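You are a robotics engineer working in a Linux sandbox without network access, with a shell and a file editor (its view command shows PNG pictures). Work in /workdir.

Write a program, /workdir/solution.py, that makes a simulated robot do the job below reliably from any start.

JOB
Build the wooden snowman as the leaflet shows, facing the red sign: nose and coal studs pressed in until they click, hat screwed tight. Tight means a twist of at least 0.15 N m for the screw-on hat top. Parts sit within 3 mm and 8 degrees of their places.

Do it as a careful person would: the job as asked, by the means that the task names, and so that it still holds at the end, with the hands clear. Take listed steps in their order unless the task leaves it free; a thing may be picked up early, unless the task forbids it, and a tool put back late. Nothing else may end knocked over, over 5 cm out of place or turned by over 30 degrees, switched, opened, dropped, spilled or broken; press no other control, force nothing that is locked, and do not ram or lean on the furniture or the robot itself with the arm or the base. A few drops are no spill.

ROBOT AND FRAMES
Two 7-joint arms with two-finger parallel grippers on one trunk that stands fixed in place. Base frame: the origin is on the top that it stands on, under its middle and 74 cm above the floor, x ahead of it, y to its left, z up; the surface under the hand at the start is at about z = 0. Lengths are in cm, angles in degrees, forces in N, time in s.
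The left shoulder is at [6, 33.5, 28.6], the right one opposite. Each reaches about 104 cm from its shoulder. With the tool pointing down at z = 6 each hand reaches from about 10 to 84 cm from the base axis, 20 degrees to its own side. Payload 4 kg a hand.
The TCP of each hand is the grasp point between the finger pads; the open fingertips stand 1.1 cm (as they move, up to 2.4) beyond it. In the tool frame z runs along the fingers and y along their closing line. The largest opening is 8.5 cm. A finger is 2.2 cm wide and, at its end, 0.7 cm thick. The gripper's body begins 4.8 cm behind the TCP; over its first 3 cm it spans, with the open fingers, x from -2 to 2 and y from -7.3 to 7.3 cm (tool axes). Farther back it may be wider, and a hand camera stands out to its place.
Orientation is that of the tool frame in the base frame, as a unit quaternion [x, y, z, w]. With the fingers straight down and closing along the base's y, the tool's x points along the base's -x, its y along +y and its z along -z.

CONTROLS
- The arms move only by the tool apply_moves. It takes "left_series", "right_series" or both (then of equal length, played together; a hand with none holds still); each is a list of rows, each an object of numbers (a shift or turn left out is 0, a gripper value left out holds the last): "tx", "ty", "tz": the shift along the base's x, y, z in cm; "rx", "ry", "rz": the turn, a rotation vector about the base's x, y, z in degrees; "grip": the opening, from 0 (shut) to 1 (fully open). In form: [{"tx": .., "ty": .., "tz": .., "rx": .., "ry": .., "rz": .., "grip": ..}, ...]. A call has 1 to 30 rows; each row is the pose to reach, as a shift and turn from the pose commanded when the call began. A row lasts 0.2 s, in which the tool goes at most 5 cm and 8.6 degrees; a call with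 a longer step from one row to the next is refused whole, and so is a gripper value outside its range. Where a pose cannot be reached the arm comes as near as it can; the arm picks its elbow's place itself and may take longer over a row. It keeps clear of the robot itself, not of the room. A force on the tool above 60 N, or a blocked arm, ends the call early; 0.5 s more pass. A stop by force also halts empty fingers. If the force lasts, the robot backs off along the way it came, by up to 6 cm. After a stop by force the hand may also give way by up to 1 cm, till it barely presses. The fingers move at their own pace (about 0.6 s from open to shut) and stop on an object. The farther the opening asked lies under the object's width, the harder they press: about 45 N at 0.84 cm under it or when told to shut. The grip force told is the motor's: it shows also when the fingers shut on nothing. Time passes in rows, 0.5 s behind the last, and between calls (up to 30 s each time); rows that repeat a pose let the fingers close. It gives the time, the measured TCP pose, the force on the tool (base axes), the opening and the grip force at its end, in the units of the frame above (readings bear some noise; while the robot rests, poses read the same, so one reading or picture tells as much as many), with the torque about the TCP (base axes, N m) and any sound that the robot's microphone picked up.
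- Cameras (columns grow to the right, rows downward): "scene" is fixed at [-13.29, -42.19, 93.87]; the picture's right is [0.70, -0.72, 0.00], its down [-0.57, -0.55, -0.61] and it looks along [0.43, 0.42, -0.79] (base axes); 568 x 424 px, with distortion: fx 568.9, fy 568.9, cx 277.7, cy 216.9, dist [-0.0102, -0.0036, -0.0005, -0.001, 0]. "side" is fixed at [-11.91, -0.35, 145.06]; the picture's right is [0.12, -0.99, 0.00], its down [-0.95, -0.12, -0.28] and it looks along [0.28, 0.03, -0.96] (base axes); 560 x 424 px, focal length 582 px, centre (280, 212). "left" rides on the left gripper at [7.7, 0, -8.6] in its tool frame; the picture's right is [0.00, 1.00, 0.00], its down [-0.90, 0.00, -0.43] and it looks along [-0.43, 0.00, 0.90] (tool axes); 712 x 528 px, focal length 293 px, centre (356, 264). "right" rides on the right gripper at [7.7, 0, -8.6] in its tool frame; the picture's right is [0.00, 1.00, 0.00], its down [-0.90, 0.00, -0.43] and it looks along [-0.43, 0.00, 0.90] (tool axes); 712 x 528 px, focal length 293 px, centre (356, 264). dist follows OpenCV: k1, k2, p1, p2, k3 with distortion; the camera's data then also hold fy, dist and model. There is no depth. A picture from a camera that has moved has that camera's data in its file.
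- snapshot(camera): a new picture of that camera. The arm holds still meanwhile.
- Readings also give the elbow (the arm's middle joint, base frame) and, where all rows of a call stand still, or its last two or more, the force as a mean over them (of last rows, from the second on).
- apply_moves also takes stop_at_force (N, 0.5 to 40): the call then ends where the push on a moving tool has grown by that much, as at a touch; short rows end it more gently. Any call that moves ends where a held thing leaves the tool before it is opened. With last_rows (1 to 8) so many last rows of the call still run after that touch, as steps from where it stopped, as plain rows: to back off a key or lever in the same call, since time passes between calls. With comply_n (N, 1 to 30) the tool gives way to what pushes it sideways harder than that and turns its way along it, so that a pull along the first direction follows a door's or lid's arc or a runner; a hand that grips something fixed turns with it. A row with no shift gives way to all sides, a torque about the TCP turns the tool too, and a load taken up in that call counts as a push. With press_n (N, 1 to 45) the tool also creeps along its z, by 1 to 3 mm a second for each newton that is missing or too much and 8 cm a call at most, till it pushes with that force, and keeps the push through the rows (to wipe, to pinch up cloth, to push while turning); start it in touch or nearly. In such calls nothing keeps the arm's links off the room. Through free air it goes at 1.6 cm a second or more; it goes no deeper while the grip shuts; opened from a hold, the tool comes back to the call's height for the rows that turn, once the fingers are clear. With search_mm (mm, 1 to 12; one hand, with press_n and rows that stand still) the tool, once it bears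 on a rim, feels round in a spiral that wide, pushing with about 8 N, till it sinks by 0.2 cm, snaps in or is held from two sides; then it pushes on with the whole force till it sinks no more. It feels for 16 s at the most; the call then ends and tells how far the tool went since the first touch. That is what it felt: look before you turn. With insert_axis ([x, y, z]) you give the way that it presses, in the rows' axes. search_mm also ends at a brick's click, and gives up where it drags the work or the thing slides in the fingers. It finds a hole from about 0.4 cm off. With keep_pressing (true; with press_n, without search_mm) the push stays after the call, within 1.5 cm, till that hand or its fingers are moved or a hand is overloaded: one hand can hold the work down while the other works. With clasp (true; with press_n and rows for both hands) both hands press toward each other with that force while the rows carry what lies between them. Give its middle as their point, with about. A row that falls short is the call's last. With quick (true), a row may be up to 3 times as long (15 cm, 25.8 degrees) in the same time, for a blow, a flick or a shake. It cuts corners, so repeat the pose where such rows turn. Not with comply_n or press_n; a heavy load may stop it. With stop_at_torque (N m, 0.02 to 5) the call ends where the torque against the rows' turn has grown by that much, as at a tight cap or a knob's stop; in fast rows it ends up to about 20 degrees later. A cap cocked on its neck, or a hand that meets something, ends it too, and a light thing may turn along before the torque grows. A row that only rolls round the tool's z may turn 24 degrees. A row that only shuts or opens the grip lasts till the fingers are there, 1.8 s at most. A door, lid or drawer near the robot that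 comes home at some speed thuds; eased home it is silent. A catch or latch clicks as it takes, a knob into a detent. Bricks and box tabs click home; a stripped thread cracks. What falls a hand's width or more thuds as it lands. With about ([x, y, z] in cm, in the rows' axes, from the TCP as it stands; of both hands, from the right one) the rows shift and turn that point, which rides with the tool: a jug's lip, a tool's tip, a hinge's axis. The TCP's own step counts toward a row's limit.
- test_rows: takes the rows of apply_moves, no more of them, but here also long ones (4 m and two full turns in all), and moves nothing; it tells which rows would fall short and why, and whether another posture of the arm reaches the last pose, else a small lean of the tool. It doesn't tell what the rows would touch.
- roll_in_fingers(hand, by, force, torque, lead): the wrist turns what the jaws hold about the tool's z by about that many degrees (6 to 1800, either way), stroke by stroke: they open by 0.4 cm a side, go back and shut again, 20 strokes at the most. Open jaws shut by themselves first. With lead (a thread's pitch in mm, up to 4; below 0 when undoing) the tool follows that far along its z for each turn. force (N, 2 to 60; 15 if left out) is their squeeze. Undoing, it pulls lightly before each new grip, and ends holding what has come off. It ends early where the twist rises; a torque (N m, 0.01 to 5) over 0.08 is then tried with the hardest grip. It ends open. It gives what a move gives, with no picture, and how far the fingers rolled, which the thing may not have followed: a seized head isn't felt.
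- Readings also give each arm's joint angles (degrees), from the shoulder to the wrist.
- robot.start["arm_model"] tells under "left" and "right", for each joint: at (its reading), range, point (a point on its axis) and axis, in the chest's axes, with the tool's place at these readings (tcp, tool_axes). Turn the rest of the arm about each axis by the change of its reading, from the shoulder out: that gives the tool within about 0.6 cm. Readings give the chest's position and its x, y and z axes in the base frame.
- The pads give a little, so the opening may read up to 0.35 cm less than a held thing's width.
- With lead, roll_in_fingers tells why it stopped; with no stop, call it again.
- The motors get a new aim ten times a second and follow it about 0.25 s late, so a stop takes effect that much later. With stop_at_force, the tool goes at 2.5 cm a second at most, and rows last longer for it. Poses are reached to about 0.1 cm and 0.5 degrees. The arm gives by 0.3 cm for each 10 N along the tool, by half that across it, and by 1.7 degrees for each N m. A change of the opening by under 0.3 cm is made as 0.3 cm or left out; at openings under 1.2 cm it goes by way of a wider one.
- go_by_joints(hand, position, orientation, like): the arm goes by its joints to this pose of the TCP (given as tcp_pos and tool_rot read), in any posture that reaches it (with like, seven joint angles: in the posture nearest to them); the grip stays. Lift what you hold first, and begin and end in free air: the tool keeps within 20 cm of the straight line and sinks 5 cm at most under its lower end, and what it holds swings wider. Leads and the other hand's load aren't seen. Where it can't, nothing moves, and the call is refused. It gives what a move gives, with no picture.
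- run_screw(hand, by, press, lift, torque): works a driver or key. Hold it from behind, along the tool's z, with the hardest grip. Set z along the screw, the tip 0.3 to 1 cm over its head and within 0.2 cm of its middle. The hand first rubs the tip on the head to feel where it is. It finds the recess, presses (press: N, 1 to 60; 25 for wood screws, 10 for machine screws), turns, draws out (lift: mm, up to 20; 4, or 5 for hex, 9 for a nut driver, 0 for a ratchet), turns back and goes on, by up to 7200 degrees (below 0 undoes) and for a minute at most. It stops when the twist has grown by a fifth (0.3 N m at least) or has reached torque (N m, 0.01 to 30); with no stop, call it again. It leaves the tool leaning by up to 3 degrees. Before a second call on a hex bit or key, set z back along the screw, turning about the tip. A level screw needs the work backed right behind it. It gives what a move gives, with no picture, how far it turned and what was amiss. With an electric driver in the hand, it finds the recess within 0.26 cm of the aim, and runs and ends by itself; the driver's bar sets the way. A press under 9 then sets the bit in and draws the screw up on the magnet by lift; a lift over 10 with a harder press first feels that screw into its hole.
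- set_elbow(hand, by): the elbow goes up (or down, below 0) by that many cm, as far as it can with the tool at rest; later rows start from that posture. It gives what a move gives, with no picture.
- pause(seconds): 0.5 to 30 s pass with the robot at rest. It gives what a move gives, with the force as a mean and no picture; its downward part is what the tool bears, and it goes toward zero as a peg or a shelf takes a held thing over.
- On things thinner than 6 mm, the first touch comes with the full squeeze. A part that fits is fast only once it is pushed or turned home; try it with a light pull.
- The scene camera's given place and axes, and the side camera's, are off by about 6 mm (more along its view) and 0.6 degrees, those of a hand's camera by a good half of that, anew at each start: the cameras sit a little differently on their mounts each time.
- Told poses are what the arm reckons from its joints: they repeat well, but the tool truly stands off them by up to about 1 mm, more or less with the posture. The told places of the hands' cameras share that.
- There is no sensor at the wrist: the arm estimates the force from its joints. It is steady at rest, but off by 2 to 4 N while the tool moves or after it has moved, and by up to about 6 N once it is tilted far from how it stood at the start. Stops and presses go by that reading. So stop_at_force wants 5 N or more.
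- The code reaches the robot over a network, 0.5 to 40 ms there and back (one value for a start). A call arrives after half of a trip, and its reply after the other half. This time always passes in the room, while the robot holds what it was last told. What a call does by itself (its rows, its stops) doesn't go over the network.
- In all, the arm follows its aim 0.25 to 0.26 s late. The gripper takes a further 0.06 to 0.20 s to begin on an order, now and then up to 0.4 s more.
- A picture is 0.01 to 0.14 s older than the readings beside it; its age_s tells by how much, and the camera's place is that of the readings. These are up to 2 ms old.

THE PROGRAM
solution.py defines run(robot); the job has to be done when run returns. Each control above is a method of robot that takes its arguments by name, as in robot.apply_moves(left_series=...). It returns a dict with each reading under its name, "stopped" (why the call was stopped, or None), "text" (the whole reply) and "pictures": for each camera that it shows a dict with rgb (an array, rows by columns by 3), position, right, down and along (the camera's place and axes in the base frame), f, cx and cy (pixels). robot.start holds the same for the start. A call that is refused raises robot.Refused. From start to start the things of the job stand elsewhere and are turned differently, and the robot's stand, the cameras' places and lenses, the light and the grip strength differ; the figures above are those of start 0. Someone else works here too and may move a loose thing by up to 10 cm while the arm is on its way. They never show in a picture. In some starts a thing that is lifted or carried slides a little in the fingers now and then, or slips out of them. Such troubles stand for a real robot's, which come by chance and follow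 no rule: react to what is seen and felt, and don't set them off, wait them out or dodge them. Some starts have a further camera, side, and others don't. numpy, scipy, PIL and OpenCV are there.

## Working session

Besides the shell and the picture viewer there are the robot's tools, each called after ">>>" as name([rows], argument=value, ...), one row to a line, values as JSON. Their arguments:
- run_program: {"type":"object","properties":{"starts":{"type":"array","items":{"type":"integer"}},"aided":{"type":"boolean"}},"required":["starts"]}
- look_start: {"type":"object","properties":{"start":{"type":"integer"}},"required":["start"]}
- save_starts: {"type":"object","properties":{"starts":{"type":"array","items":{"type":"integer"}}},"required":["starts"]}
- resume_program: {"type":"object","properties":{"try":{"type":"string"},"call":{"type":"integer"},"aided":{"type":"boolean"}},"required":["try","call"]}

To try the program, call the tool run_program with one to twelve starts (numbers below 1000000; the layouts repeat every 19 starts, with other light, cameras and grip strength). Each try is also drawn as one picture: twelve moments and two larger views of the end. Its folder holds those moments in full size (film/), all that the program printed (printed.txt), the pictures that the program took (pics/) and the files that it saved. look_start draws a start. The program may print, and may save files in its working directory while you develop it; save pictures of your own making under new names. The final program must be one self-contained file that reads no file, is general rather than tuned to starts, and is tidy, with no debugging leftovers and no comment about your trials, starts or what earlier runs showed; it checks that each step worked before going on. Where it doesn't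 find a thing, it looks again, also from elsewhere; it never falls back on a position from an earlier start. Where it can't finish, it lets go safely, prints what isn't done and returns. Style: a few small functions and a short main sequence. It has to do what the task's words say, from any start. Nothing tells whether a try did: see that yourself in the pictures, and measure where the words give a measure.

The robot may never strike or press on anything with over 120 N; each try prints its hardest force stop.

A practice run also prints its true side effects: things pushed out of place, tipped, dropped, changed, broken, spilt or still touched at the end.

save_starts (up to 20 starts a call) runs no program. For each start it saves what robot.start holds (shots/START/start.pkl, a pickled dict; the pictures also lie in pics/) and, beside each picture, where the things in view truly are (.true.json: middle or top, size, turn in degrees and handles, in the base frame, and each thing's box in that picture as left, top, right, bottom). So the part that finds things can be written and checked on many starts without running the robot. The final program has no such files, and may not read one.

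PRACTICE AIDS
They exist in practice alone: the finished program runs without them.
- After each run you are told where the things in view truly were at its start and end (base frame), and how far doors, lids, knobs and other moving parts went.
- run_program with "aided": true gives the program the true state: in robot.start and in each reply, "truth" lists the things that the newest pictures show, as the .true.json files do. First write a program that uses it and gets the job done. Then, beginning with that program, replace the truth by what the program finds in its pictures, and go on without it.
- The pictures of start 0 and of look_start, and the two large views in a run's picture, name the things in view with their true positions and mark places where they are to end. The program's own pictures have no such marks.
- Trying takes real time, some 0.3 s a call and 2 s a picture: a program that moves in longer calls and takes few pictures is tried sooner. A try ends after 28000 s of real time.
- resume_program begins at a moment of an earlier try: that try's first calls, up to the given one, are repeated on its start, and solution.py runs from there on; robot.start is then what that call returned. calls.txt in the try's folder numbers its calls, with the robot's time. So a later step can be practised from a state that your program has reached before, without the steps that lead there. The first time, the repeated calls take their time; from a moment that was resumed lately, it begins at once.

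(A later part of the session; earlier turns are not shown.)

```bash
cd /workdir; cat src/g_plan*
```

```text
# ---------------------------------------------------------------- planning moves

Way = namedtuple('Way', 'value arm index path joints')
# Where a part is to go, from what way off, whether its roll is free, and whether the other hand needs room there.
Goal = namedtuple('Goal', 'pose way any_roll helped', defaults=[False])
ROLLS = turn(Z, np.arange(0, 360, 7.5))
VIEWS = np.concatenate([ROLLS[::2] @ lean(0, tilt) for tilt in range(-90, 60, 15)])
HOVER, LIFT = 8.0, 3.5
SPARE, LOOSE = 1.4, 0.8


def parking(arm):
    pose = shift(10, 62 * SIDE[arm.hand], 38) @ lean(-90 * SIDE[arm.hand], 0)
    return pose, posture(arm.hand, pose, 0, False)[0]


def is_parked(arm):
    return norm(arm.pose[:3, 3] - parking(arm)[0][:3, 3]) < 2


def approach(tools, way):
    """Straight paths that end at these tool poses and begin that far away."""
    shares = np.linspace(1, 0, min(int(norm(way, axis=-1).max() / 1.2), 8) + 2)
    return shift(shares[:, None] * np.reshape(way, (-1, 1, 3))) @ tools[:, None]


def rate(cell, arm, paths, widths, skip=()):
    """For each path of tool poses: how roomy and easy it is (up to 1; below 0: impossible), and its first posture."""
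    spheres = cell.obstacles(arm, skip, planning=True)
    near = spheres[norm(spheres[:, :3] - paths[:, -1, :3, 3].mean(0), axis=1) - spheres[:, 3] < 55]
    merit, joints = np.ones(len(paths)), np.zeros((len(paths), 7))
    for tools in paths.swapaxes(0, 1)[::-1]:
        for width in widths:
            able = merit > 0
            room, height = hand_gaps(tools[able], width, near)
            tips, rest = room[:, :4].min(1), np.minimum(room, height)[:, 4:].min(1)
            clear = (tips > 0.08) & (rest > 0.25) & (height.min(1) > 0.08)
            value = 0.4 * np.minimum(tips / 0.8, 1) + 0.6 * np.minimum(rest / 1.8, 1)
            merit[able] = np.minimum(merit[able], np.where(clear, value, -1))
    able = merit > 0
    if able.any():
        few = np.unique(np.linspace(0, paths.shape[1] - 1, 4).round().astype(int))
        ease, joints[able] = best_postures(arm.hand, paths[able][:, few], spheres, arm.joints)
        merit[able] = np.where(ease > 0, (merit[able] + ease) / 2, -1)
    return merit, joints


def crossing(cell, arm, tools):
    """The cost of reaching across the table, and past the other arm while that is at work."""
    wrists, other = tools[:, :3] @ [0, 0, -HAND, 1], cell.other(arm)
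    cost = 0.005 * np.maximum(-SIDE[arm.hand] * heading((wrists - shoulder(arm.hand)).T) - 45, 0)
    past = SIDE[arm.hand] * (apply(other.pose, -HAND * Z)[1] - wrists[:, 1]) + 25
    return cost + 0.025 * np.maximum(past, 0) * cell.is_busy(other)


def pick_best(cell, arm, paths, merit, joints, costs):
    value = merit - costs - crossing(cell, arm, paths[:, -1]) - 0.07 * is_parked(arm)
    value = value + cell.chance.normal(0, 0.015 + cell.daring, len(merit))
    index = np.argmax(np.where(merit > 0, value, -np.inf))
    return [Way(value[index], arm, index, paths[index], joints[index])] if merit[index] > 0 else []


def best_of(ways):
    return max(ways, key=lambda way: way.value, default=None)


def best_way(cell, paths, widths, skip=(), costs=0, arms=None):
    """The best arm and path among these; None if none is possible."""
    return best_of([way for arm in arms or cell.arms
                    for way in pick_best(cell, arm, paths, *rate(cell, arm, paths, widths, skip), costs)])


def grips(name, pose, hold, tilt):
    """Tool poses in a part's frame, all round its axis; the first comes from above, its fingertips off the ground."""
    yaw, plumb = heading(-pose[2, :2] * np.sign(tilt + 0.1)), angle(pose[:3, 2], Z)
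    tilt = np.sign(tilt) * plumb if abs(abs(tilt) - plumb) < 8 else tilt
    tool = pose @ shift(0, 0, hold.height) @ lean(yaw, tilt)
    spare, side, down = tool[2, 3] - lowest(name, pose) - hold.ledge - 0.13, abs(tool[2, 0]), -tool[2, 2]
    if down < 0.3:
        return None
    edge = PAD if side < 0.05 else np.clip((spare - hold.depth * down) / side, min(spare / (side + down), PAD), PAD)
    depth = min(hold.depth, (spare - edge * side) / down)
    if min(edge, depth) < 0.18:
        return None
    return ROLLS @ inv(pose) @ tool @ shift(np.sign(tool[2, 0]) * (PAD - edge), 0, depth - fingertip(hold.width))


def lift_of(part):
    """The way that a part is lifted: out of its hole, or straight up."""
    return LIFT * (part.pose[:3, 2] if isinstance(part.base, Thing) else Z)


def delivering(cell, arm, tools, goal):
    """The paths on which these tool poses bring a part to its goal, and their costs."""
    barring = np.maximum(SIDE[arm.hand] * tools[:, 1, 2] - 0.15, 0)
    return approach(tools, goal.way), crossing(cell, arm, tools) + 2 * barring * goal.helped


def delivery_merit(cell, arm, around, goal, hold, skip):
    """How well an arm can bring a part to its goal with each of these grips; below 0: not at all."""
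    paths, costs = delivering(cell, arm, goal.pose @ around, goal)
    merit = rate(cell, arm, paths, (hold.width, hold.width + LOOSE), skip)[0]
    return np.where((merit > 0) & (costs < 0.7), np.maximum(merit - costs, 0.01), -1)


def plan_transfer(cell, part, goal, holds):
    """How to take a part so that it can be brought to a goal: the way to it, the grip and the hold."""
    name, pose, lift, best, cost = part.name, part.pose, lift_of(part), None, 0
    for hold, tilt in [(hold, tilt) for hold in holds for tilt in hold.tilts]:
        around = grips(name, pose, hold, tilt)
        if around is None or best and best[0].value > 0.9 - cost:
            continue
        level = abs((pose @ around)[:, 2, 1]) < 0.15
        tools, widths = pose @ around[level], (hold.width, min(hold.width + SPARE, OPEN))
        paths = np.concatenate([approach(tools, -HOVER * tools[:, :3, 2]), approach(tools, lift)[:, ::-1]], 1)
        for arm in cell.arms if level.any() else ():
            merit, joints = rate(cell, arm, paths, widths, [name])
            if merit.max() > 0:
                ends = delivery_merit(cell, arm, around, goal, hold, [name])
                merit = np.minimum(merit, ends.max() if goal.any_roll else ends[level])
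            for found in pick_best(cell, arm, paths, merit, joints, cost):
                if best is None or found.value > best[0].value:
                    best = found, around[level][found.index], hold
        cost += 0.08 * (best is not None)
    return best


def clearance(cell, arm, spheres, postures):
    """The room that the arm, the hand and its load have in each posture, and where TCP and wrist are."""
    tools, elbow, wrist = forward(arm.hand, postures)
    room, load = np.minimum(*hand_gaps(tools, arm.width, spheres)).min(1), cell.load(arm)
    room = np.minimum(room, arm_gap(arm.hand, tools, elbow, wrist, spheres) + 1)
    if load:
        body = placed(load.local, BODIES[kind(load.name)])
        centres = carried(tools, body[:, :3])
        room = np.minimum(room, (centres[..., 2] - body[:, 3]).min(1))
        for i, part in enumerate(centres):
            near = spheres[norm(spheres[:, :3] - part[0], axis=1) - spheres[:, 3] < 20]
            gaps = norm(part[:, None] - near[:, :3], axis=-1) - near[:, 3] - body[:, 3:]
            room[i] = gaps.min(initial=room[i])
    return room, np.c_[tools[:, :3, 3], wrist / 3]


def between(corners, degrees):
    legs = [np.linspace(a, b, int((abs(b - a) * JOINT_EFFORT).max() / degrees) + 2)[1:]
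            for a, b in zip(corners, corners[1:]) if abs(b - a).max() > 0.5]
    return np.vstack([corners[:1]] + legs)


def displaced(hand, joints, way, back=0):
    """The posture with the tool shifted and drawn back, as far as the arm gets."""
    for share in (1, 0.7, 0.4):
        pose = shift(share * way) @ forward(hand, joints)[0] @ shift(0, 0, -share * back)
        found = nearest_posture(hand, pose, joints) if norm(way) + back else None
        if found is not None and joint_margin(found) > 0:
            return found
    return joints


def arches(cell, arm, ends):
    """Ever higher ways between two postures; with a load, side steps are tried before more height."""
    places = forward(arm.hand, ends)[0][:, :3, 3]
    for height, attempt in itertools.product(range(3, 39, 5), range(8 if cell.load(arm) else 2)):
        tops = [displaced(arm.hand, end, max(height - place[2], 0) * Z, cell.chance.uniform(0, 6) * (attempt > 0))
                for end, place in zip(ends, places)]
        middle = np.mean(tops, axis=0)
        aside = forward(arm.hand, np.array(tops))[0][:, :3, 3].mean(0) + cell.chance.normal(0, [11, 11, 2])
        middle = displaced(arm.hand, middle, (aside - forward(arm.hand, middle)[0][:3, 3]) * (attempt > 0))
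        yield [ends[0], tops[0], middle, tops[1], ends[1]]


def grown_way(cell, arm, ends, is_free):
    """A way between two postures, by growing a tree of free moves from either end till they meet."""
    trees = [[ends[0]]], [[ends[1]]]
    for attempt in range(400):
        order = trees[::1 if attempt % 2 else -1]
        target = order[0][cell.chance.integers(len(order[0]))][-1] + cell.chance.normal(0, 6, 7)
        target = displaced(arm.hand, target, cell.chance.normal(0, 10, 3) + 4 * Z, cell.chance.uniform(0, 8))
        tips = []
        for tree in order:
            branch = min(tree, key=lambda branch: abs(branch[-1] - target) @ JOINT_EFFORT)
            line = between([branch[-1], target], 2.5)
            reached = np.cumprod(is_free(line)).sum()
            tips.append(branch + [line[max(reached - 1, 0)]])
            tree += tips[-1:] * int(reached > 2)
            met, target = reached == len(line), tips[-1][-1]
        if met:
            first, last = tips[::1 if attempt % 2 else -1]
            return first + last[-2::-1]
    raise Trouble(f'there is no free way for the {arm.hand} arm')


def route(cell, arm, joints):
    """Postures that lead to these joint angles clear of everything; near both ends the room may be less."""
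    start, spheres = nearest_posture(arm.hand, arm.pose, arm.joints), cell.obstacles(arm)
    ends = np.array([arm.joints if start is None else start, joints])
    rooms, places = clearance(cell, arm, spheres, ends)

    def is_free(postures, wanted=1.2):
        room, where = clearance(cell, arm, spheres, postures)
        needed = np.minimum((rooms + 0.1 * norm(where[:, None] - places, axis=-1)).min(1) - 0.2, wanted)
        return (room > needed) & (joint_margin(postures) > min(joint_margin(ends[0]), -4) - 1)

    for corners in arches(cell, arm, ends):
        if is_free(between(corners, 2.5), 1.8).all():
            return corners
    log('   tree search')  # DEBUG
    corners, short = grown_way(cell, arm, ends, is_free), []
    while corners:
        farthest = next((i for i in range(len(corners) - 1, 1, -1) if is_free(between(corners[:i + 1:i], 2.5)).all()), 1)
        short, corners = short + corners[:1], corners[farthest:]
    return short


def drive(cell, arm, corners):
    """Follows a route in hops, short ones with a load."""
    for joints in between(corners, 20 if cell.load(arm) else 55)[1:]:
        arm.hop(forward(arm.hand, joints)[0], joints)


def park(cell, arm):
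    """Takes an arm out of the way; if the other one bars its way, that one goes first."""
    if is_parked(arm):
        return
    try:
        corners = route(cell, arm, parking(arm)[1])
    except Trouble:
        drive(cell, cell.other(arm), route(cell, cell.other(arm), parking(cell.other(arm))[1]))
        corners = route(cell, arm, parking(arm)[1])
    drive(cell, arm, corners)


def reach(cell, way, width, purpose):
    """Brings an arm to the start of a way, the other one parked, and notes where it will go and how it gets out."""
    if way is None:
        raise Trouble(f'there is no way {purpose}')
    arm, empty = way.arm, cell.load(way.arm) is None
    if not cell.is_busy(cell.other(arm)):
        park(cell, cell.other(arm))
    if empty:
        arm.fingers(min(width, arm.width))
    drive(cell, arm, route(cell, arm, way.joints))
    if norm(arm.pose[:3, 3] - way.path[0, :3, 3]) > 0.5:
        arm.move(way.path[0])
    if empty:
        arm.fingers(width)
    ahead = [nearest_posture(arm.hand, tool, arm.joints) for tool in way.path[[len(way.path) // 2, -1]]]
    arm.way_out, arm.course = (way.path[0, :3, 3], width), [joints for joints in ahead if joints is not None]
    return arm


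def back_out(cell, arm):
    """Opens a hand that carries nothing, and withdraws the way that it came."""
    way_out, arm.way_out, arm.course = arm.way_out, None, []
    arm.ease()
    if way_out:
        place, width = way_out
        if cell.load(arm) is None:
            arm.fingers(max(width, arm.width))
        if norm(place - arm.pose[:3, 3]) > 0.5:
            arm.step(place - arm.pose[:3, 3], speed=8)


def view(cell, point, directions, distance, arms=None):
    """Brings a free hand to where its camera sees a point from about one of these directions; returns its arm.

    Where it is better, the camera looks between the open fingers.
    """
    arms, between_fingers = arms or [arm for arm in cell.arms if not cell.is_busy(arm)], np.repeat([0, 1], len(VIEWS))
    tools = shift(point) @ np.r_[VIEWS, VIEWS] @ shift(-CAMERA - distance * SIGHTS[between_fingers])
    backs = unit(tools[:, :3] @ [*CAMERA, 1] - point)
    off = np.arccos(np.clip((backs @ unit(np.reshape(directions, (-1, 3))).T).max(1), -1, 1))
    spheres = cell.obstacles(arms[0], planning=True)
    spheres = spheres[norm(spheres[:, :3] - point, axis=1) - spheres[:, 3] < distance]
    hidden = sum((norm(point + far * backs[:, None] - spheres[:, :3], axis=-1) < spheres[:, 3]).any(1)
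                 for far in np.geomspace(3.5, distance, 9))
    costs = 1.1 * off ** 2 + 0.2 * hidden + 0.15 * between_fingers
    way = best_way(cell, approach(tools, Z / 2), [2, OPEN], costs=costs, arms=arms)
    arm = reach(cell, way, way and (OPEN if between_fingers[way.index] else way.arm.width), 'to look there')
    arm.way_out, arm.course = None, []
    return arm
```

```bash
cd /workdir; cat src/h_job*
```

```text
# ---------------------------------------------------------------- looking about

def survey(cell):
    """Looks over the whole table from above, each time from other places, and finds what is missing."""
    for arm in sorted(cell.arms, key=is_parked):
        for x, y in ((38, 28), (14, 28), (24, 2)):
            point = [x, y * SIDE[arm.hand], 0] + cell.chance.normal(0, 1 + 60 * cell.daring, 3) * (X + Y)
            cell.eyes.look(view(cell, point, Z - 0.25 * X, 42, [arm]))
    cell.eyes.find(6)
    cell.clutter = clutter(cell, cell.eyes.pictures[-6:])


def search(cell, name):
    """Looks for a thing from two sides where it was last; failing that, everywhere."""
    if name in cell.eyes.lost and PICTURES_NEEDED.get(name, 1) <= 2 and cell.setbacks[name] % 3 < 2:
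        point = cell.eyes.lost[name] * (X + Y) + 3 * Z
        for side in (1, -1):
            cell.eyes.look(view(cell, point, [-0.4, 0.5 * side, 1], 23 if name in PUSH_FITS else 32))
        del cell.eyes.lost[name]
        cell.eyes.find(2, 0.7 * CONVINCING)
    else:
        survey(cell)
    if name not in cell.things and name not in cell.eyes.lost:
        raise Trouble(f'the {kind(name)} is not in sight')


def face(cell, name):
    """Looks at a ball from its front, going round it till the front shows; tells whether it did."""
    ball = cell.things[name]
    front = ball.pose[:3, 0] * (X + Y) if ball.base else -X
    for count, yaw in enumerate((0, 100, -100, 180), 1):
        middle = apply(ball.pose, BALLS[name][1] / 2 * Z)
        cell.eyes.look(view(cell, middle, apply(turn(Z, yaw), front) + (0.55 if ball.base else 0.85) * Z, 21), name)
        if cell.eyes.orient(ball, count):
            return True
    if ball.base:
        raise Trouble(f'the front of the {name} ball is not in sight')
    return False


def inspect(cell, name):
    """Measures the finished snowman anew, from its front and from both sides."""
    cell.eyes.stir(*SEATS)
    for yaw, distance in ((-60, 27), (0, 27), (60, 27), (20, 40)):
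        pose = cell.things[name].pose @ turn(Z, yaw)
        cell.eyes.look(view(cell, apply(pose, 10 * Z), pose[:3, 0] + 0.6 * Z, distance), *SEATS)
    cell.inspected = True


# ---------------------------------------------------------------- taking and putting down

def widths_of(arm):
    return arm.width, arm.width + LOOSE


def plan_delivery(cell, part, goal):
    """The best way for a held part to a goal; its index is that of the roll."""
    arm, rolls = part.base, ROLLS if goal.any_roll else ROLLS[:1]
    paths, costs = delivering(cell, arm, goal.pose @ rolls @ inv(part.local), goal)
    return best_way(cell, paths, widths_of(arm), costs=costs, arms=[arm])


def close_in(arm, tool, name):
    """Brings open fingers round a part, feeling for what may be in the way."""
    arm.move(tool @ shift(0, 0, (inv(tool) @ arm.pose)[2, 3] + 1))
    if not arm.move(tool, touch=12):
        raise Trouble(f'something is in the way to the {kind(name)}')
    arm.move(tool)


def take(cell, name, plan):
    """Looks at a part from just before it, grips it and lifts it."""
    (way, grip, hold), part = plan, cell.things[name]
    arm = reach(cell, way, min(hold.width + SPARE, OPEN), f'to the {kind(name)}')
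    planned, lift = part.pose @ grip, lift_of(part)
    cell.eyes.look(arm, name)
    if differ(part.pose @ grip, planned, 0.8, 10):
        raise Trouble(f'the {kind(name)} does not lie as it seemed to')
    close_in(arm, part.pose @ grip, name)
    arm.fingers(0)
    if abs(arm.width - hold.width) > 0.4:
        cell.eyes.forget(name)
        raise Trouble(f'the fingers missed the {kind(name)}')
    arm.held_width, arm.way_out, arm.course, arm.attempts = arm.width, None, [], 0
    local = inv(arm.pose) @ part.pose
    cell.fastened.discard(name)
    cell.eyes.put(name, arm, shift(-apply(local, hold.height * Z)[1] * Y) @ local, cell.eyes.roll_doubt(part) < 15)
    arm.step(lift, speed=5)


def handiness(cell, name, spots):
    """How good places are for a part to lie in: with room all round, near, and easy to reach."""
    others = [thing.body() for thing in cell.things.values() if thing.name != name]
    spheres = np.vstack([TRUNK, cell.clutter, [[*cell.site[:3, 3], DISC + 4]]] + others)
    spheres = spheres[spheres[:, 2] < 12]
    room = (norm(spots[:, None, :2] - spheres[:, :2], axis=-1) - spheres[:, 3]).min(1)
    merit = np.minimum(room, 8) - 0.06 * norm(spots - cell.things[name].pose[:3, 3], axis=1)
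    return merit + cell.chance.normal(0, 0.3, len(spots)) - abs(spots[:, :2] - [30, -5]) @ [0.1, 0.06]


def rests(cell, name):
    """Goals for putting a part down, the better ones first; if it is due, first those that it can be fetched from."""
    if name == 'stand':
        return [Goal(cell.site @ shift(0.05 * Z), LIFT * Z, False)]
    spots, goals = block(range(16, 42, 3), range(-36, 40, 3), 0), []
    spots = spots[np.argsort(-handiness(cell, name, spots))]
    for tilt, (attempt, drop) in itertools.product(RESTS[kind(name)], enumerate((0.05, 0.05, 0.05, 0.05, 0.4, 0.4, 0.9, 0.9))):
        yaw = cell.chance.uniform(0, 360) if tilt else 180
        pose = shift(spots[3 * attempt]) @ turn(Z, yaw) @ turn(Y, tilt) @ shift(0, 0, -HOLDS[kind(name)][0].height)
        goals.append(Goal(shift(0, 0, drop - lowest(name, pose)) @ pose, LIFT * Z, bool(tilt or attempt or name not in BALLS)))
    due = all(map(cell.is_seated, list(SEATS)[:list(SEATS).index(name)])) and 'stand' in cell.things
    return itertools.chain((goal for goal in goals if due and plan_fetch(cell, Thing(name, None, goal.pose))), goals)


def put_down(cell, name, *preferred):
    part = cell.things[name]
    arm = part.base
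    for goal in itertools.chain(preferred, rests(cell, name)):
        way = plan_delivery(cell, part, goal)
        if way:
            break
    reach(cell, way, widths_of(arm)[1], f'to put the {kind(name)} down')
    arm.move(way.path[-1], touch=7)
    cell.eyes.put(name, None, shift(0, 0, -lowest(name, part.pose)) @ part.pose, roll_known=False)
    back_out(cell, arm)
    cell.eyes.look(view(cell, part.pose[:3, 3], Z - 0.4 * X, 32 if name == 'stand' else 22), name)


def nudge(cell, name):
    """Pushes a loose part a little way toward more room, with shut fingers."""
    part, ways = cell.things[name], []
    body, floor, tools = part.body(), lowest(name, part.pose), VIEWS[48:] @ shift(0, 0, -fingertip(0))
    middle = np.r_[body[:, :2].mean(0), floor]
    tools[:, 2, 3] += 0.25 - hand_gaps(tools, 0, TRUNK)[1].min(1)
    for push in ring(1, 0, 12) if name in SEATS and part.base is None else ():
        behind = ((middle - body[:, :3]) @ push + body[:, 3]).max() + 1.6
        starts, stroke = shift(middle - behind * push) @ tools, (behind + 4) * push
        paths = np.concatenate([approach(starts, -4 * starts[:, :3, 2]), approach(starts, stroke)[:, ::-1]], 1)
        paths = paths[hand_gaps(starts, 0, body)[0].min(1) > 0.2]
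        cost = -0.1 * handiness(cell, name, middle[None] + 6 * push)[0]
        ways += [best_way(cell, paths, [0], [name], cost)] if len(paths) else []
    way = best_of(filter(None, ways))
    arm = reach(cell, way, 0, f'to get at the {kind(name)}')
    cell.eyes.look(arm, name)
    cell.eyes.forget(name)
    if arm.move(way.path[0] @ shift(4 * Z), touch=8):
        arm.move(way.path[-1], touch=8)
    arm.way_out = arm.pose[:3, 3] - 4 * arm.pose[:3, 2], 0


def set_aside(cell, name):
    """Moves a part to where it's out of the way or easier to take."""
    for goal in rests(cell, name):
        plan = plan_transfer(cell, cell.things[name], goal, HOLDS[kind(name)])
        if plan:
            take(cell, name, plan)
            return put_down(cell, name, goal)
    nudge(cell, name)
    raise Trouble(f'the {kind(name)} could not be gripped as it lay')


# ---------------------------------------------------------------- building

def stop_gap(name):
    """How far from its seat a part's straight way in ends."""
    return 0.1 if name in PUSH_FITS else dict(hat=0.75, tree=0.2).get(name, 0.05)


def seat_goal(cell, name, spare):
    """A part's goal that much short of the end of its way in."""
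    seat, gap = cell.seat(name), stop_gap(name) + spare
    way = (SEATS[name].depth + 2.2 - gap) * seat[:3, 2]
    return Goal(seat @ shift(gap * Z), way, name not in BALLS, SEATS[name].base in BALLS)


def plan_fetch(cell, part):
    return plan_transfer(cell, part, seat_goal(cell, part.name, 0.1), HOLDS[kind(part.name)][:1])


def is_accessible(cell, name, skip):
    """Whether a hand has room at a part's seat once these things are gone."""
    hold, goal, pose = HOLDS[kind(name)][0], seat_goal(cell, name, 0.1), turn(Y, RESTS[kind(name)][0])
    arounds = [around for tilt in hold.tilts if (around := grips(name, pose, hold, tilt)) is not None]
    return any(delivery_merit(cell, arm, around, goal, hold, skip).max() > 0.3 for around in arounds for arm in cell.arms)


def loose_parts(cell, place):
    """The parts that lie loose, and how far they are from a place, the nearest first."""
    gaps = {name: (norm(thing.body()[:, :2] - place[:2], axis=1) - thing.body()[:, 3]).min()
            for name, thing in cell.things.items() if name in SEATS and thing.base is None}
    return dict(sorted(gaps.items(), key=lambda item: item[1]))


def in_the_way(cell, site):
    """The loose parts that lie where the stand and the fingers need room; a tall one needs more."""
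    return [name for name, gap in loose_parts(cell, site[:3, 3]).items()
            if gap < DISC + 1 + cell.things[name].body()[:, 2].max()]


def choose_site(cell, name):
    """Settles where the stand is to be: turned a little to the right arm, with room for a hand on either side."""
    trial, stand = copy.copy(cell), Thing(name, None, SAME)
    trial.things = {each: thing for each, thing in cell.things.items() if each not in (name, *SEATS)}
    fixed = np.vstack([cell.clutter] + [thing.body() for thing in trial.things.values()])
    trial.things.update({each: Thing(each, stand, SEATS[each].pose) for each in ON_ROD}, stand=stand)

    def merit(site):
        room = (norm(fixed[:, :2] - site[:2, 3], axis=1) - fixed[:, 3]).min() - DISC
        return min(room, 5) - len(in_the_way(cell, site)) - abs(site[:2, 3] - [32, 14]) @ [0.3, 0.1]

    sites = sorted(shift(block(range(26, 38), range(2, 25), 0)), key=merit, reverse=True)
    for site, yaw in itertools.product(sites, (200, 190, 210)):
        cell.site = stand.local = site @ turn(Z, yaw)
        if all(is_accessible(trial, each, ()) for each in PUSH_FITS):
            return
    cell.site = sites[0] @ turn(Z, 200)


def set_up(cell, name):
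    """Clears the stand's site, then moves the stand there."""
    blocking = in_the_way(cell, cell.site)
    set_aside(cell, blocking[0] if blocking else name)


def hindrance(cell, name):
    """The part that has to be moved before one can be fetched: a loose one that bars its seat, else that part itself."""
    loose = [name] + [each for each in loose_parts(cell, cell.site[:3, 3]) if each != name]
    return next((each for count, each in enumerate(loose, 1) if is_accessible(cell, name, loose[:count])), name)


def fetch(cell, name):
    """Takes a part so that it can go to its seat; where no grip allows that, it is first laid elsewhere."""
    known = name not in BALLS or cell.eyes.roll_doubt(cell.things[name]) < 15 or face(cell, name)
    plan = (known or cell.setbacks[name] > 3) and plan_fetch(cell, cell.things[name])
    if not plan and cell.eyes.swap(name):
        plan = plan_fetch(cell, cell.things[name])
    if plan:
        return take(cell, name, plan)
    cell.setbacks[name] += 1
    set_aside(cell, hindrance(cell, name))


def line_up(cell, name, aim):
    """Brings a held part just before its rod or hole, watched from the side by the other hand.

    That hand then holds the stand if the part is to be pushed in sideways.
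    """
    part, depth, seat = cell.things[name], SEATS[name].depth, cell.seat(name)
    arm, planned = part.base, aim(depth)
    sides = np.outer([1, -1], arm.pose[:3, 1]) + 0.22 * (Z + seat[:3, 2])
    helper = view(cell, apply(seat, (depth + 1) * Z), sides, 25)
    cell.eyes.unsettle(part)
    for gap in (1.4, 0.7, 0.25):
        if gap < 0.5 and SEATS[name].base in BALLS:
            hold_stand(cell, helper)
        cell.eyes.look(helper, SEATS[name].base)
        cell.eyes.look(arm)
        if differ(aim(depth), planned, 1.2, 9):
            raise Trouble(f'the {kind(name)} has shifted in the fingers')
        arm.move(aim(depth + gap), speed=5)


def slide_in(cell, name, aim):
    """Moves a part that is lined up to its seat. On a rim that takes the push it feels for the way in."""
    part, axis = cell.things[name], cell.seat(name)[:3, 2]
    arm, end = part.base, stop_gap(name)
    free = arm.move(aim(max(SEATS[name].depth - 1.4, end)), touch=8)
    if not free and name != 'hat':
        arm.press(-axis, 9, search_mm=3.5)
    elif name in PUSH_FITS:
        arm.press(-axis, 9)
    left = (part.pose[:3, 3] - cell.seat(name)[:3, 3]) @ axis - end
    if left > 0.2 and name != 'hat':
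        arm.step(-left * axis, touch=10)
    cell.eyes.stir(name)


def insert(cell, name):
    """Puts a held part on its rod or into its hole, lets go, and sees that it is there."""
    part, seat, end = cell.things[name], SEATS[name], stop_gap(name)
    arm, helper = part.base, cell.other(part.base)
    way, arm.attempts = plan_delivery(cell, part, seat_goal(cell, name, 0.4)), arm.attempts + 1
    if way is None or arm.attempts > 3:
        return put_down(cell, name)

    def aim(gap):
        return cell.seat(name) @ shift(gap * Z) @ ROLLS[way.index] @ inv(part.local)

    reach(cell, way, widths_of(arm)[1], f'to the place of the {kind(name)}')
    line_up(cell, name, aim)
    slide_in(cell, name, aim)
    cell.eyes.look(helper)
    offset = inv(cell.seat(name)) @ part.pose
    log('   offset', offset[:3, 3], '%.1f' % angle(offset[:3, 2], Z))  # DEBUG
    if norm(offset[:3, 3]) > end + 0.45:
        raise Trouble(f'the {kind(name)} did not go in')
    if name == 'hat':
        hold_stand(cell, helper)
        arm.roll(360, TIGHT)
    rest = shift(np.clip(offset[2, 3], 0, 1) * (name in FASTENED) * Z) @ turn(Z, heading(offset[:, 0]))
    cell.eyes.put(name, cell.things[seat.base], seat.pose @ rest, roll_known=False)
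    back_out(cell, arm)
    back_out(cell, helper)
    cell.eyes.stir(*BALLS if name == 'brim' else ())
    if name != 'hat':
        cell.eyes.look(helper if seat.base == 'stand' else arm, name)


def straighten(cell, name):
    """Turns a ball on the rod toward the sign."""
    ball, hold = cell.things[name], HOLDS[name][0]
    back = turn(Z, -np.clip(heading(ball.local[:, 0]), -50, 50))
    around = np.concatenate([shift(hold.height * Z) @ ROLLS[::2] @ lean(0, tilt) for tilt in (0, 42, -57, -70, -85)])
    around = around @ shift(0, 0, 1 - fingertip(hold.width))
    before, after = ball.pose @ around, ball.pose @ back @ around
    paths = np.concatenate([approach(before, -6 * before[:, :3, 2]), approach(after, -6 * after[:, :3, 2])[:, ::-1]], 1)
    way = best_way(cell, paths, (hold.width, hold.width + SPARE), [name])
    arm = reach(cell, way, hold.width + SPARE, f'to turn the {name} ball')
    cell.eyes.look(arm, name)
    close_in(arm, ball.pose @ around[way.index], name)
    arm.fingers(0)
    arm.move(ball.pose @ back @ around[way.index])
    arm.way_out = way.path[-1, :3, 3], hold.width + SPARE
    cell.eyes.put(name, ball.base, ball.local @ back)
    back_out(cell, arm)
    cell.eyes.stir(*BALLS)


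def click_in(cell, name):
    """Pinches a stud or the nose home against the back of its ball."""
    ball = cell.things[SEATS[name].base]
    radius, height = BALLS[ball.name]
    span = 2 * radius + length(name) - SEATS[name].depth
    around = np.array([lean(yaw, tilt) for yaw in (90, -90) for tilt in range(-50, -91, -8)])
    around = shift(span / 2 + 0.1 - radius, 0, height / 2) @ around @ shift(0, 0, 0.9 - fingertip(span))
    tools = ball.pose @ around
    way = best_way(cell, approach(tools, -6 * tools[:, :3, 2]), (span, OPEN), [ball.name, name])
    arm = reach(cell, way, OPEN, f'to press the {kind(name)} in')
    cell.eyes.look(arm, name)
    close_in(arm, ball.pose @ around[way.index], name)
    for width in (span + 0.1, span - 0.3, 0):
        arm.fingers(width)
        if arm.reply.get('heard'):
            break
    home = arm.reply.get('heard') == 'snap' and arm.width < span + 0.2 or -0.25 < arm.width - span < 0.05
    if home:
        cell.fastened.add(name)
        cell.eyes.put(name, ball, SEATS[name].pose)
    back_out(cell, arm)
    cell.eyes.stir()
    cell.eyes.look(arm, name)
    if not home:
        raise Trouble(f'the {kind(name)} did not click')


def hold_stand(cell, arm):
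    """Presses the stand to the table with shut fingers."""
    tools = np.array([turn(Z, yaw) @ shift(5.4, 0, PLATE + 0.4) @ lean(aside, tilt) @ shift(0, 0, -fingertip(0))
                      for yaw in range(30, 360, 30) for aside in (-30, 0, 30) for tilt in (-48, -60)])
    tools = cell.things['stand'].pose @ tools
    tools[:, 2, 3] += PAD * abs(tools[:, 2, 0])
    way = best_way(cell, approach(tools, -4 * tools[:, :3, 2]), [0], arms=[arm])
    reach(cell, way, 0, 'to hold the stand')
    arm.move(way.path[-1], touch=8)
    arm.lean_on(30)
    cell.eyes.stir()


def screw_tight(cell, name):
    """One hand holds the stand while the other screws the hat down."""
    hat, hold = cell.things[name], HOLDS[name][0]
    around = grips(name, hat.pose, hold, 0)
    way = best_way(cell, approach(hat.pose @ around, 5 * Z), (hold.width, hold.width + SPARE), [name])
    arm = reach(cell, way, hold.width + SPARE, 'to the hat')
    hold_stand(cell, cell.other(arm))
    cell.eyes.look(arm, name)
    close_in(arm, hat.pose @ around[way.index], name)
    tight = any(arm.roll(900, TIGHT) for _ in range(4))
    cell.eyes.put(name, hat.base, SEATS[name].pose)
    back_out(cell, arm)
    back_out(cell, cell.other(arm))
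    cell.eyes.stir()
    cell.eyes.look(view(cell, hat.pose[:3, 3], 0.3 * Z - X, 22), name)
    if not tight:
        raise Trouble('the hat is not tight')
    cell.fastened.add(name)


# ---------------------------------------------------------------- the job

MOST_STEPS, MOST_SETBACKS = 160, 10


def is_off(part):
    """Whether a seated part is farther from its place than is allowed."""
    offset = part.offset()
    return norm(offset[:3, 3]) > 0.28 or angle(offset[:3, 2], Z) > 7.5


def need(cell, name):
    """The action that a part needs next; None if it is done."""
    part = cell.things.get(name)
    if part is None:
        return search
    if name == 'stand':
        if cell.site is None:
            return choose_site
        return set_up if part.base or differ(part.pose, cell.site, 1.5, 10) and not cell.is_seated('big') else None
    if not cell.is_seated(name):
        return insert if part.base else fetch
    if name in BALLS and not cell.is_seated('hat'):
        return face if cell.eyes.roll_doubt(part) > 2.5 else straighten if abs(heading(part.local[:, 0])) > 3.5 else None
    if name in FASTENED and (name not in cell.fastened or is_off(part)):
        return screw_tight if name == 'hat' else click_in
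    return fetch if name not in ON_ROD and is_off(part) else None


def next_step(cell):
    """The leaflet's next step, unless a hand has to be emptied or something lost has to be found first."""
    steps = [(action, name) for name in ('stand', *SEATS) if (action := need(cell, name))]
    if steps and (steps[0][0] is insert or 'stand' not in cell.things):
        return steps[0]
    unload = [(put_down, cell.load(arm).name) for arm in cell.arms if cell.load(arm)]
    seek = [(search, name) for name in THINGS if cell.eyes.is_missing(name) and cell.setbacks[name] < 3]
    return next(iter(unload + seek + steps + [(inspect, 'stand')] * (not cell.inspected)), None)


def let_go(cell):
    """Notes what has slipped out of the fingers, and gets the hands out of tight places."""
    for arm in cell.arms:
        if cell.load(arm) and arm.held_width is None:
            cell.eyes.forget(cell.load(arm).name)
            arm.fingers(arm.width + 1)
    for arm in cell.arms:
        back_out(cell, arm)


def build(cell):
    """Takes step after step till all is done, or till one part has failed too often."""
    name = 'stand'
    for _ in range(MOST_STEPS):
        try:
            let_go(cell)
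            step = next_step(cell)
            if step is None or cell.setbacks[step[1]] >= MOST_SETBACKS:
                return
            action, name = step
            cell.inspected, cell.daring = False, 0.02 * cell.setbacks[name]
            action(cell, name)
        except (Trouble, cell.robot.Refused) as trouble:
            print(f'{name}: {trouble}')
            cell.setbacks[name] += 1
            cell.eyes.stir(name)


def clear_away(cell):
    """Puts down what the hands still hold, and parks an arm that is low or near the snowman."""
    for arm in 4 * cell.arms:
        try:
            let_go(cell)
            if cell.load(arm):
                put_down(cell, cell.load(arm).name)
            if arm.pose[2, 3] < 15 or norm(arm.pose[:2, 3] - cell.eyes.kit['stand'].pose[:2, 3]) < 20:
                park(cell, arm)
        except (Trouble, cell.robot.Refused) as trouble:
            print(trouble)


def run(robot):
    cell = Cell(robot)
    build(cell)
    clear_away(cell)
    undone = [name for name in ('stand', *SEATS) if need(cell, name)]
    print(f'not done: {", ".join(undone)}' if undone else 'the snowman is built')
```

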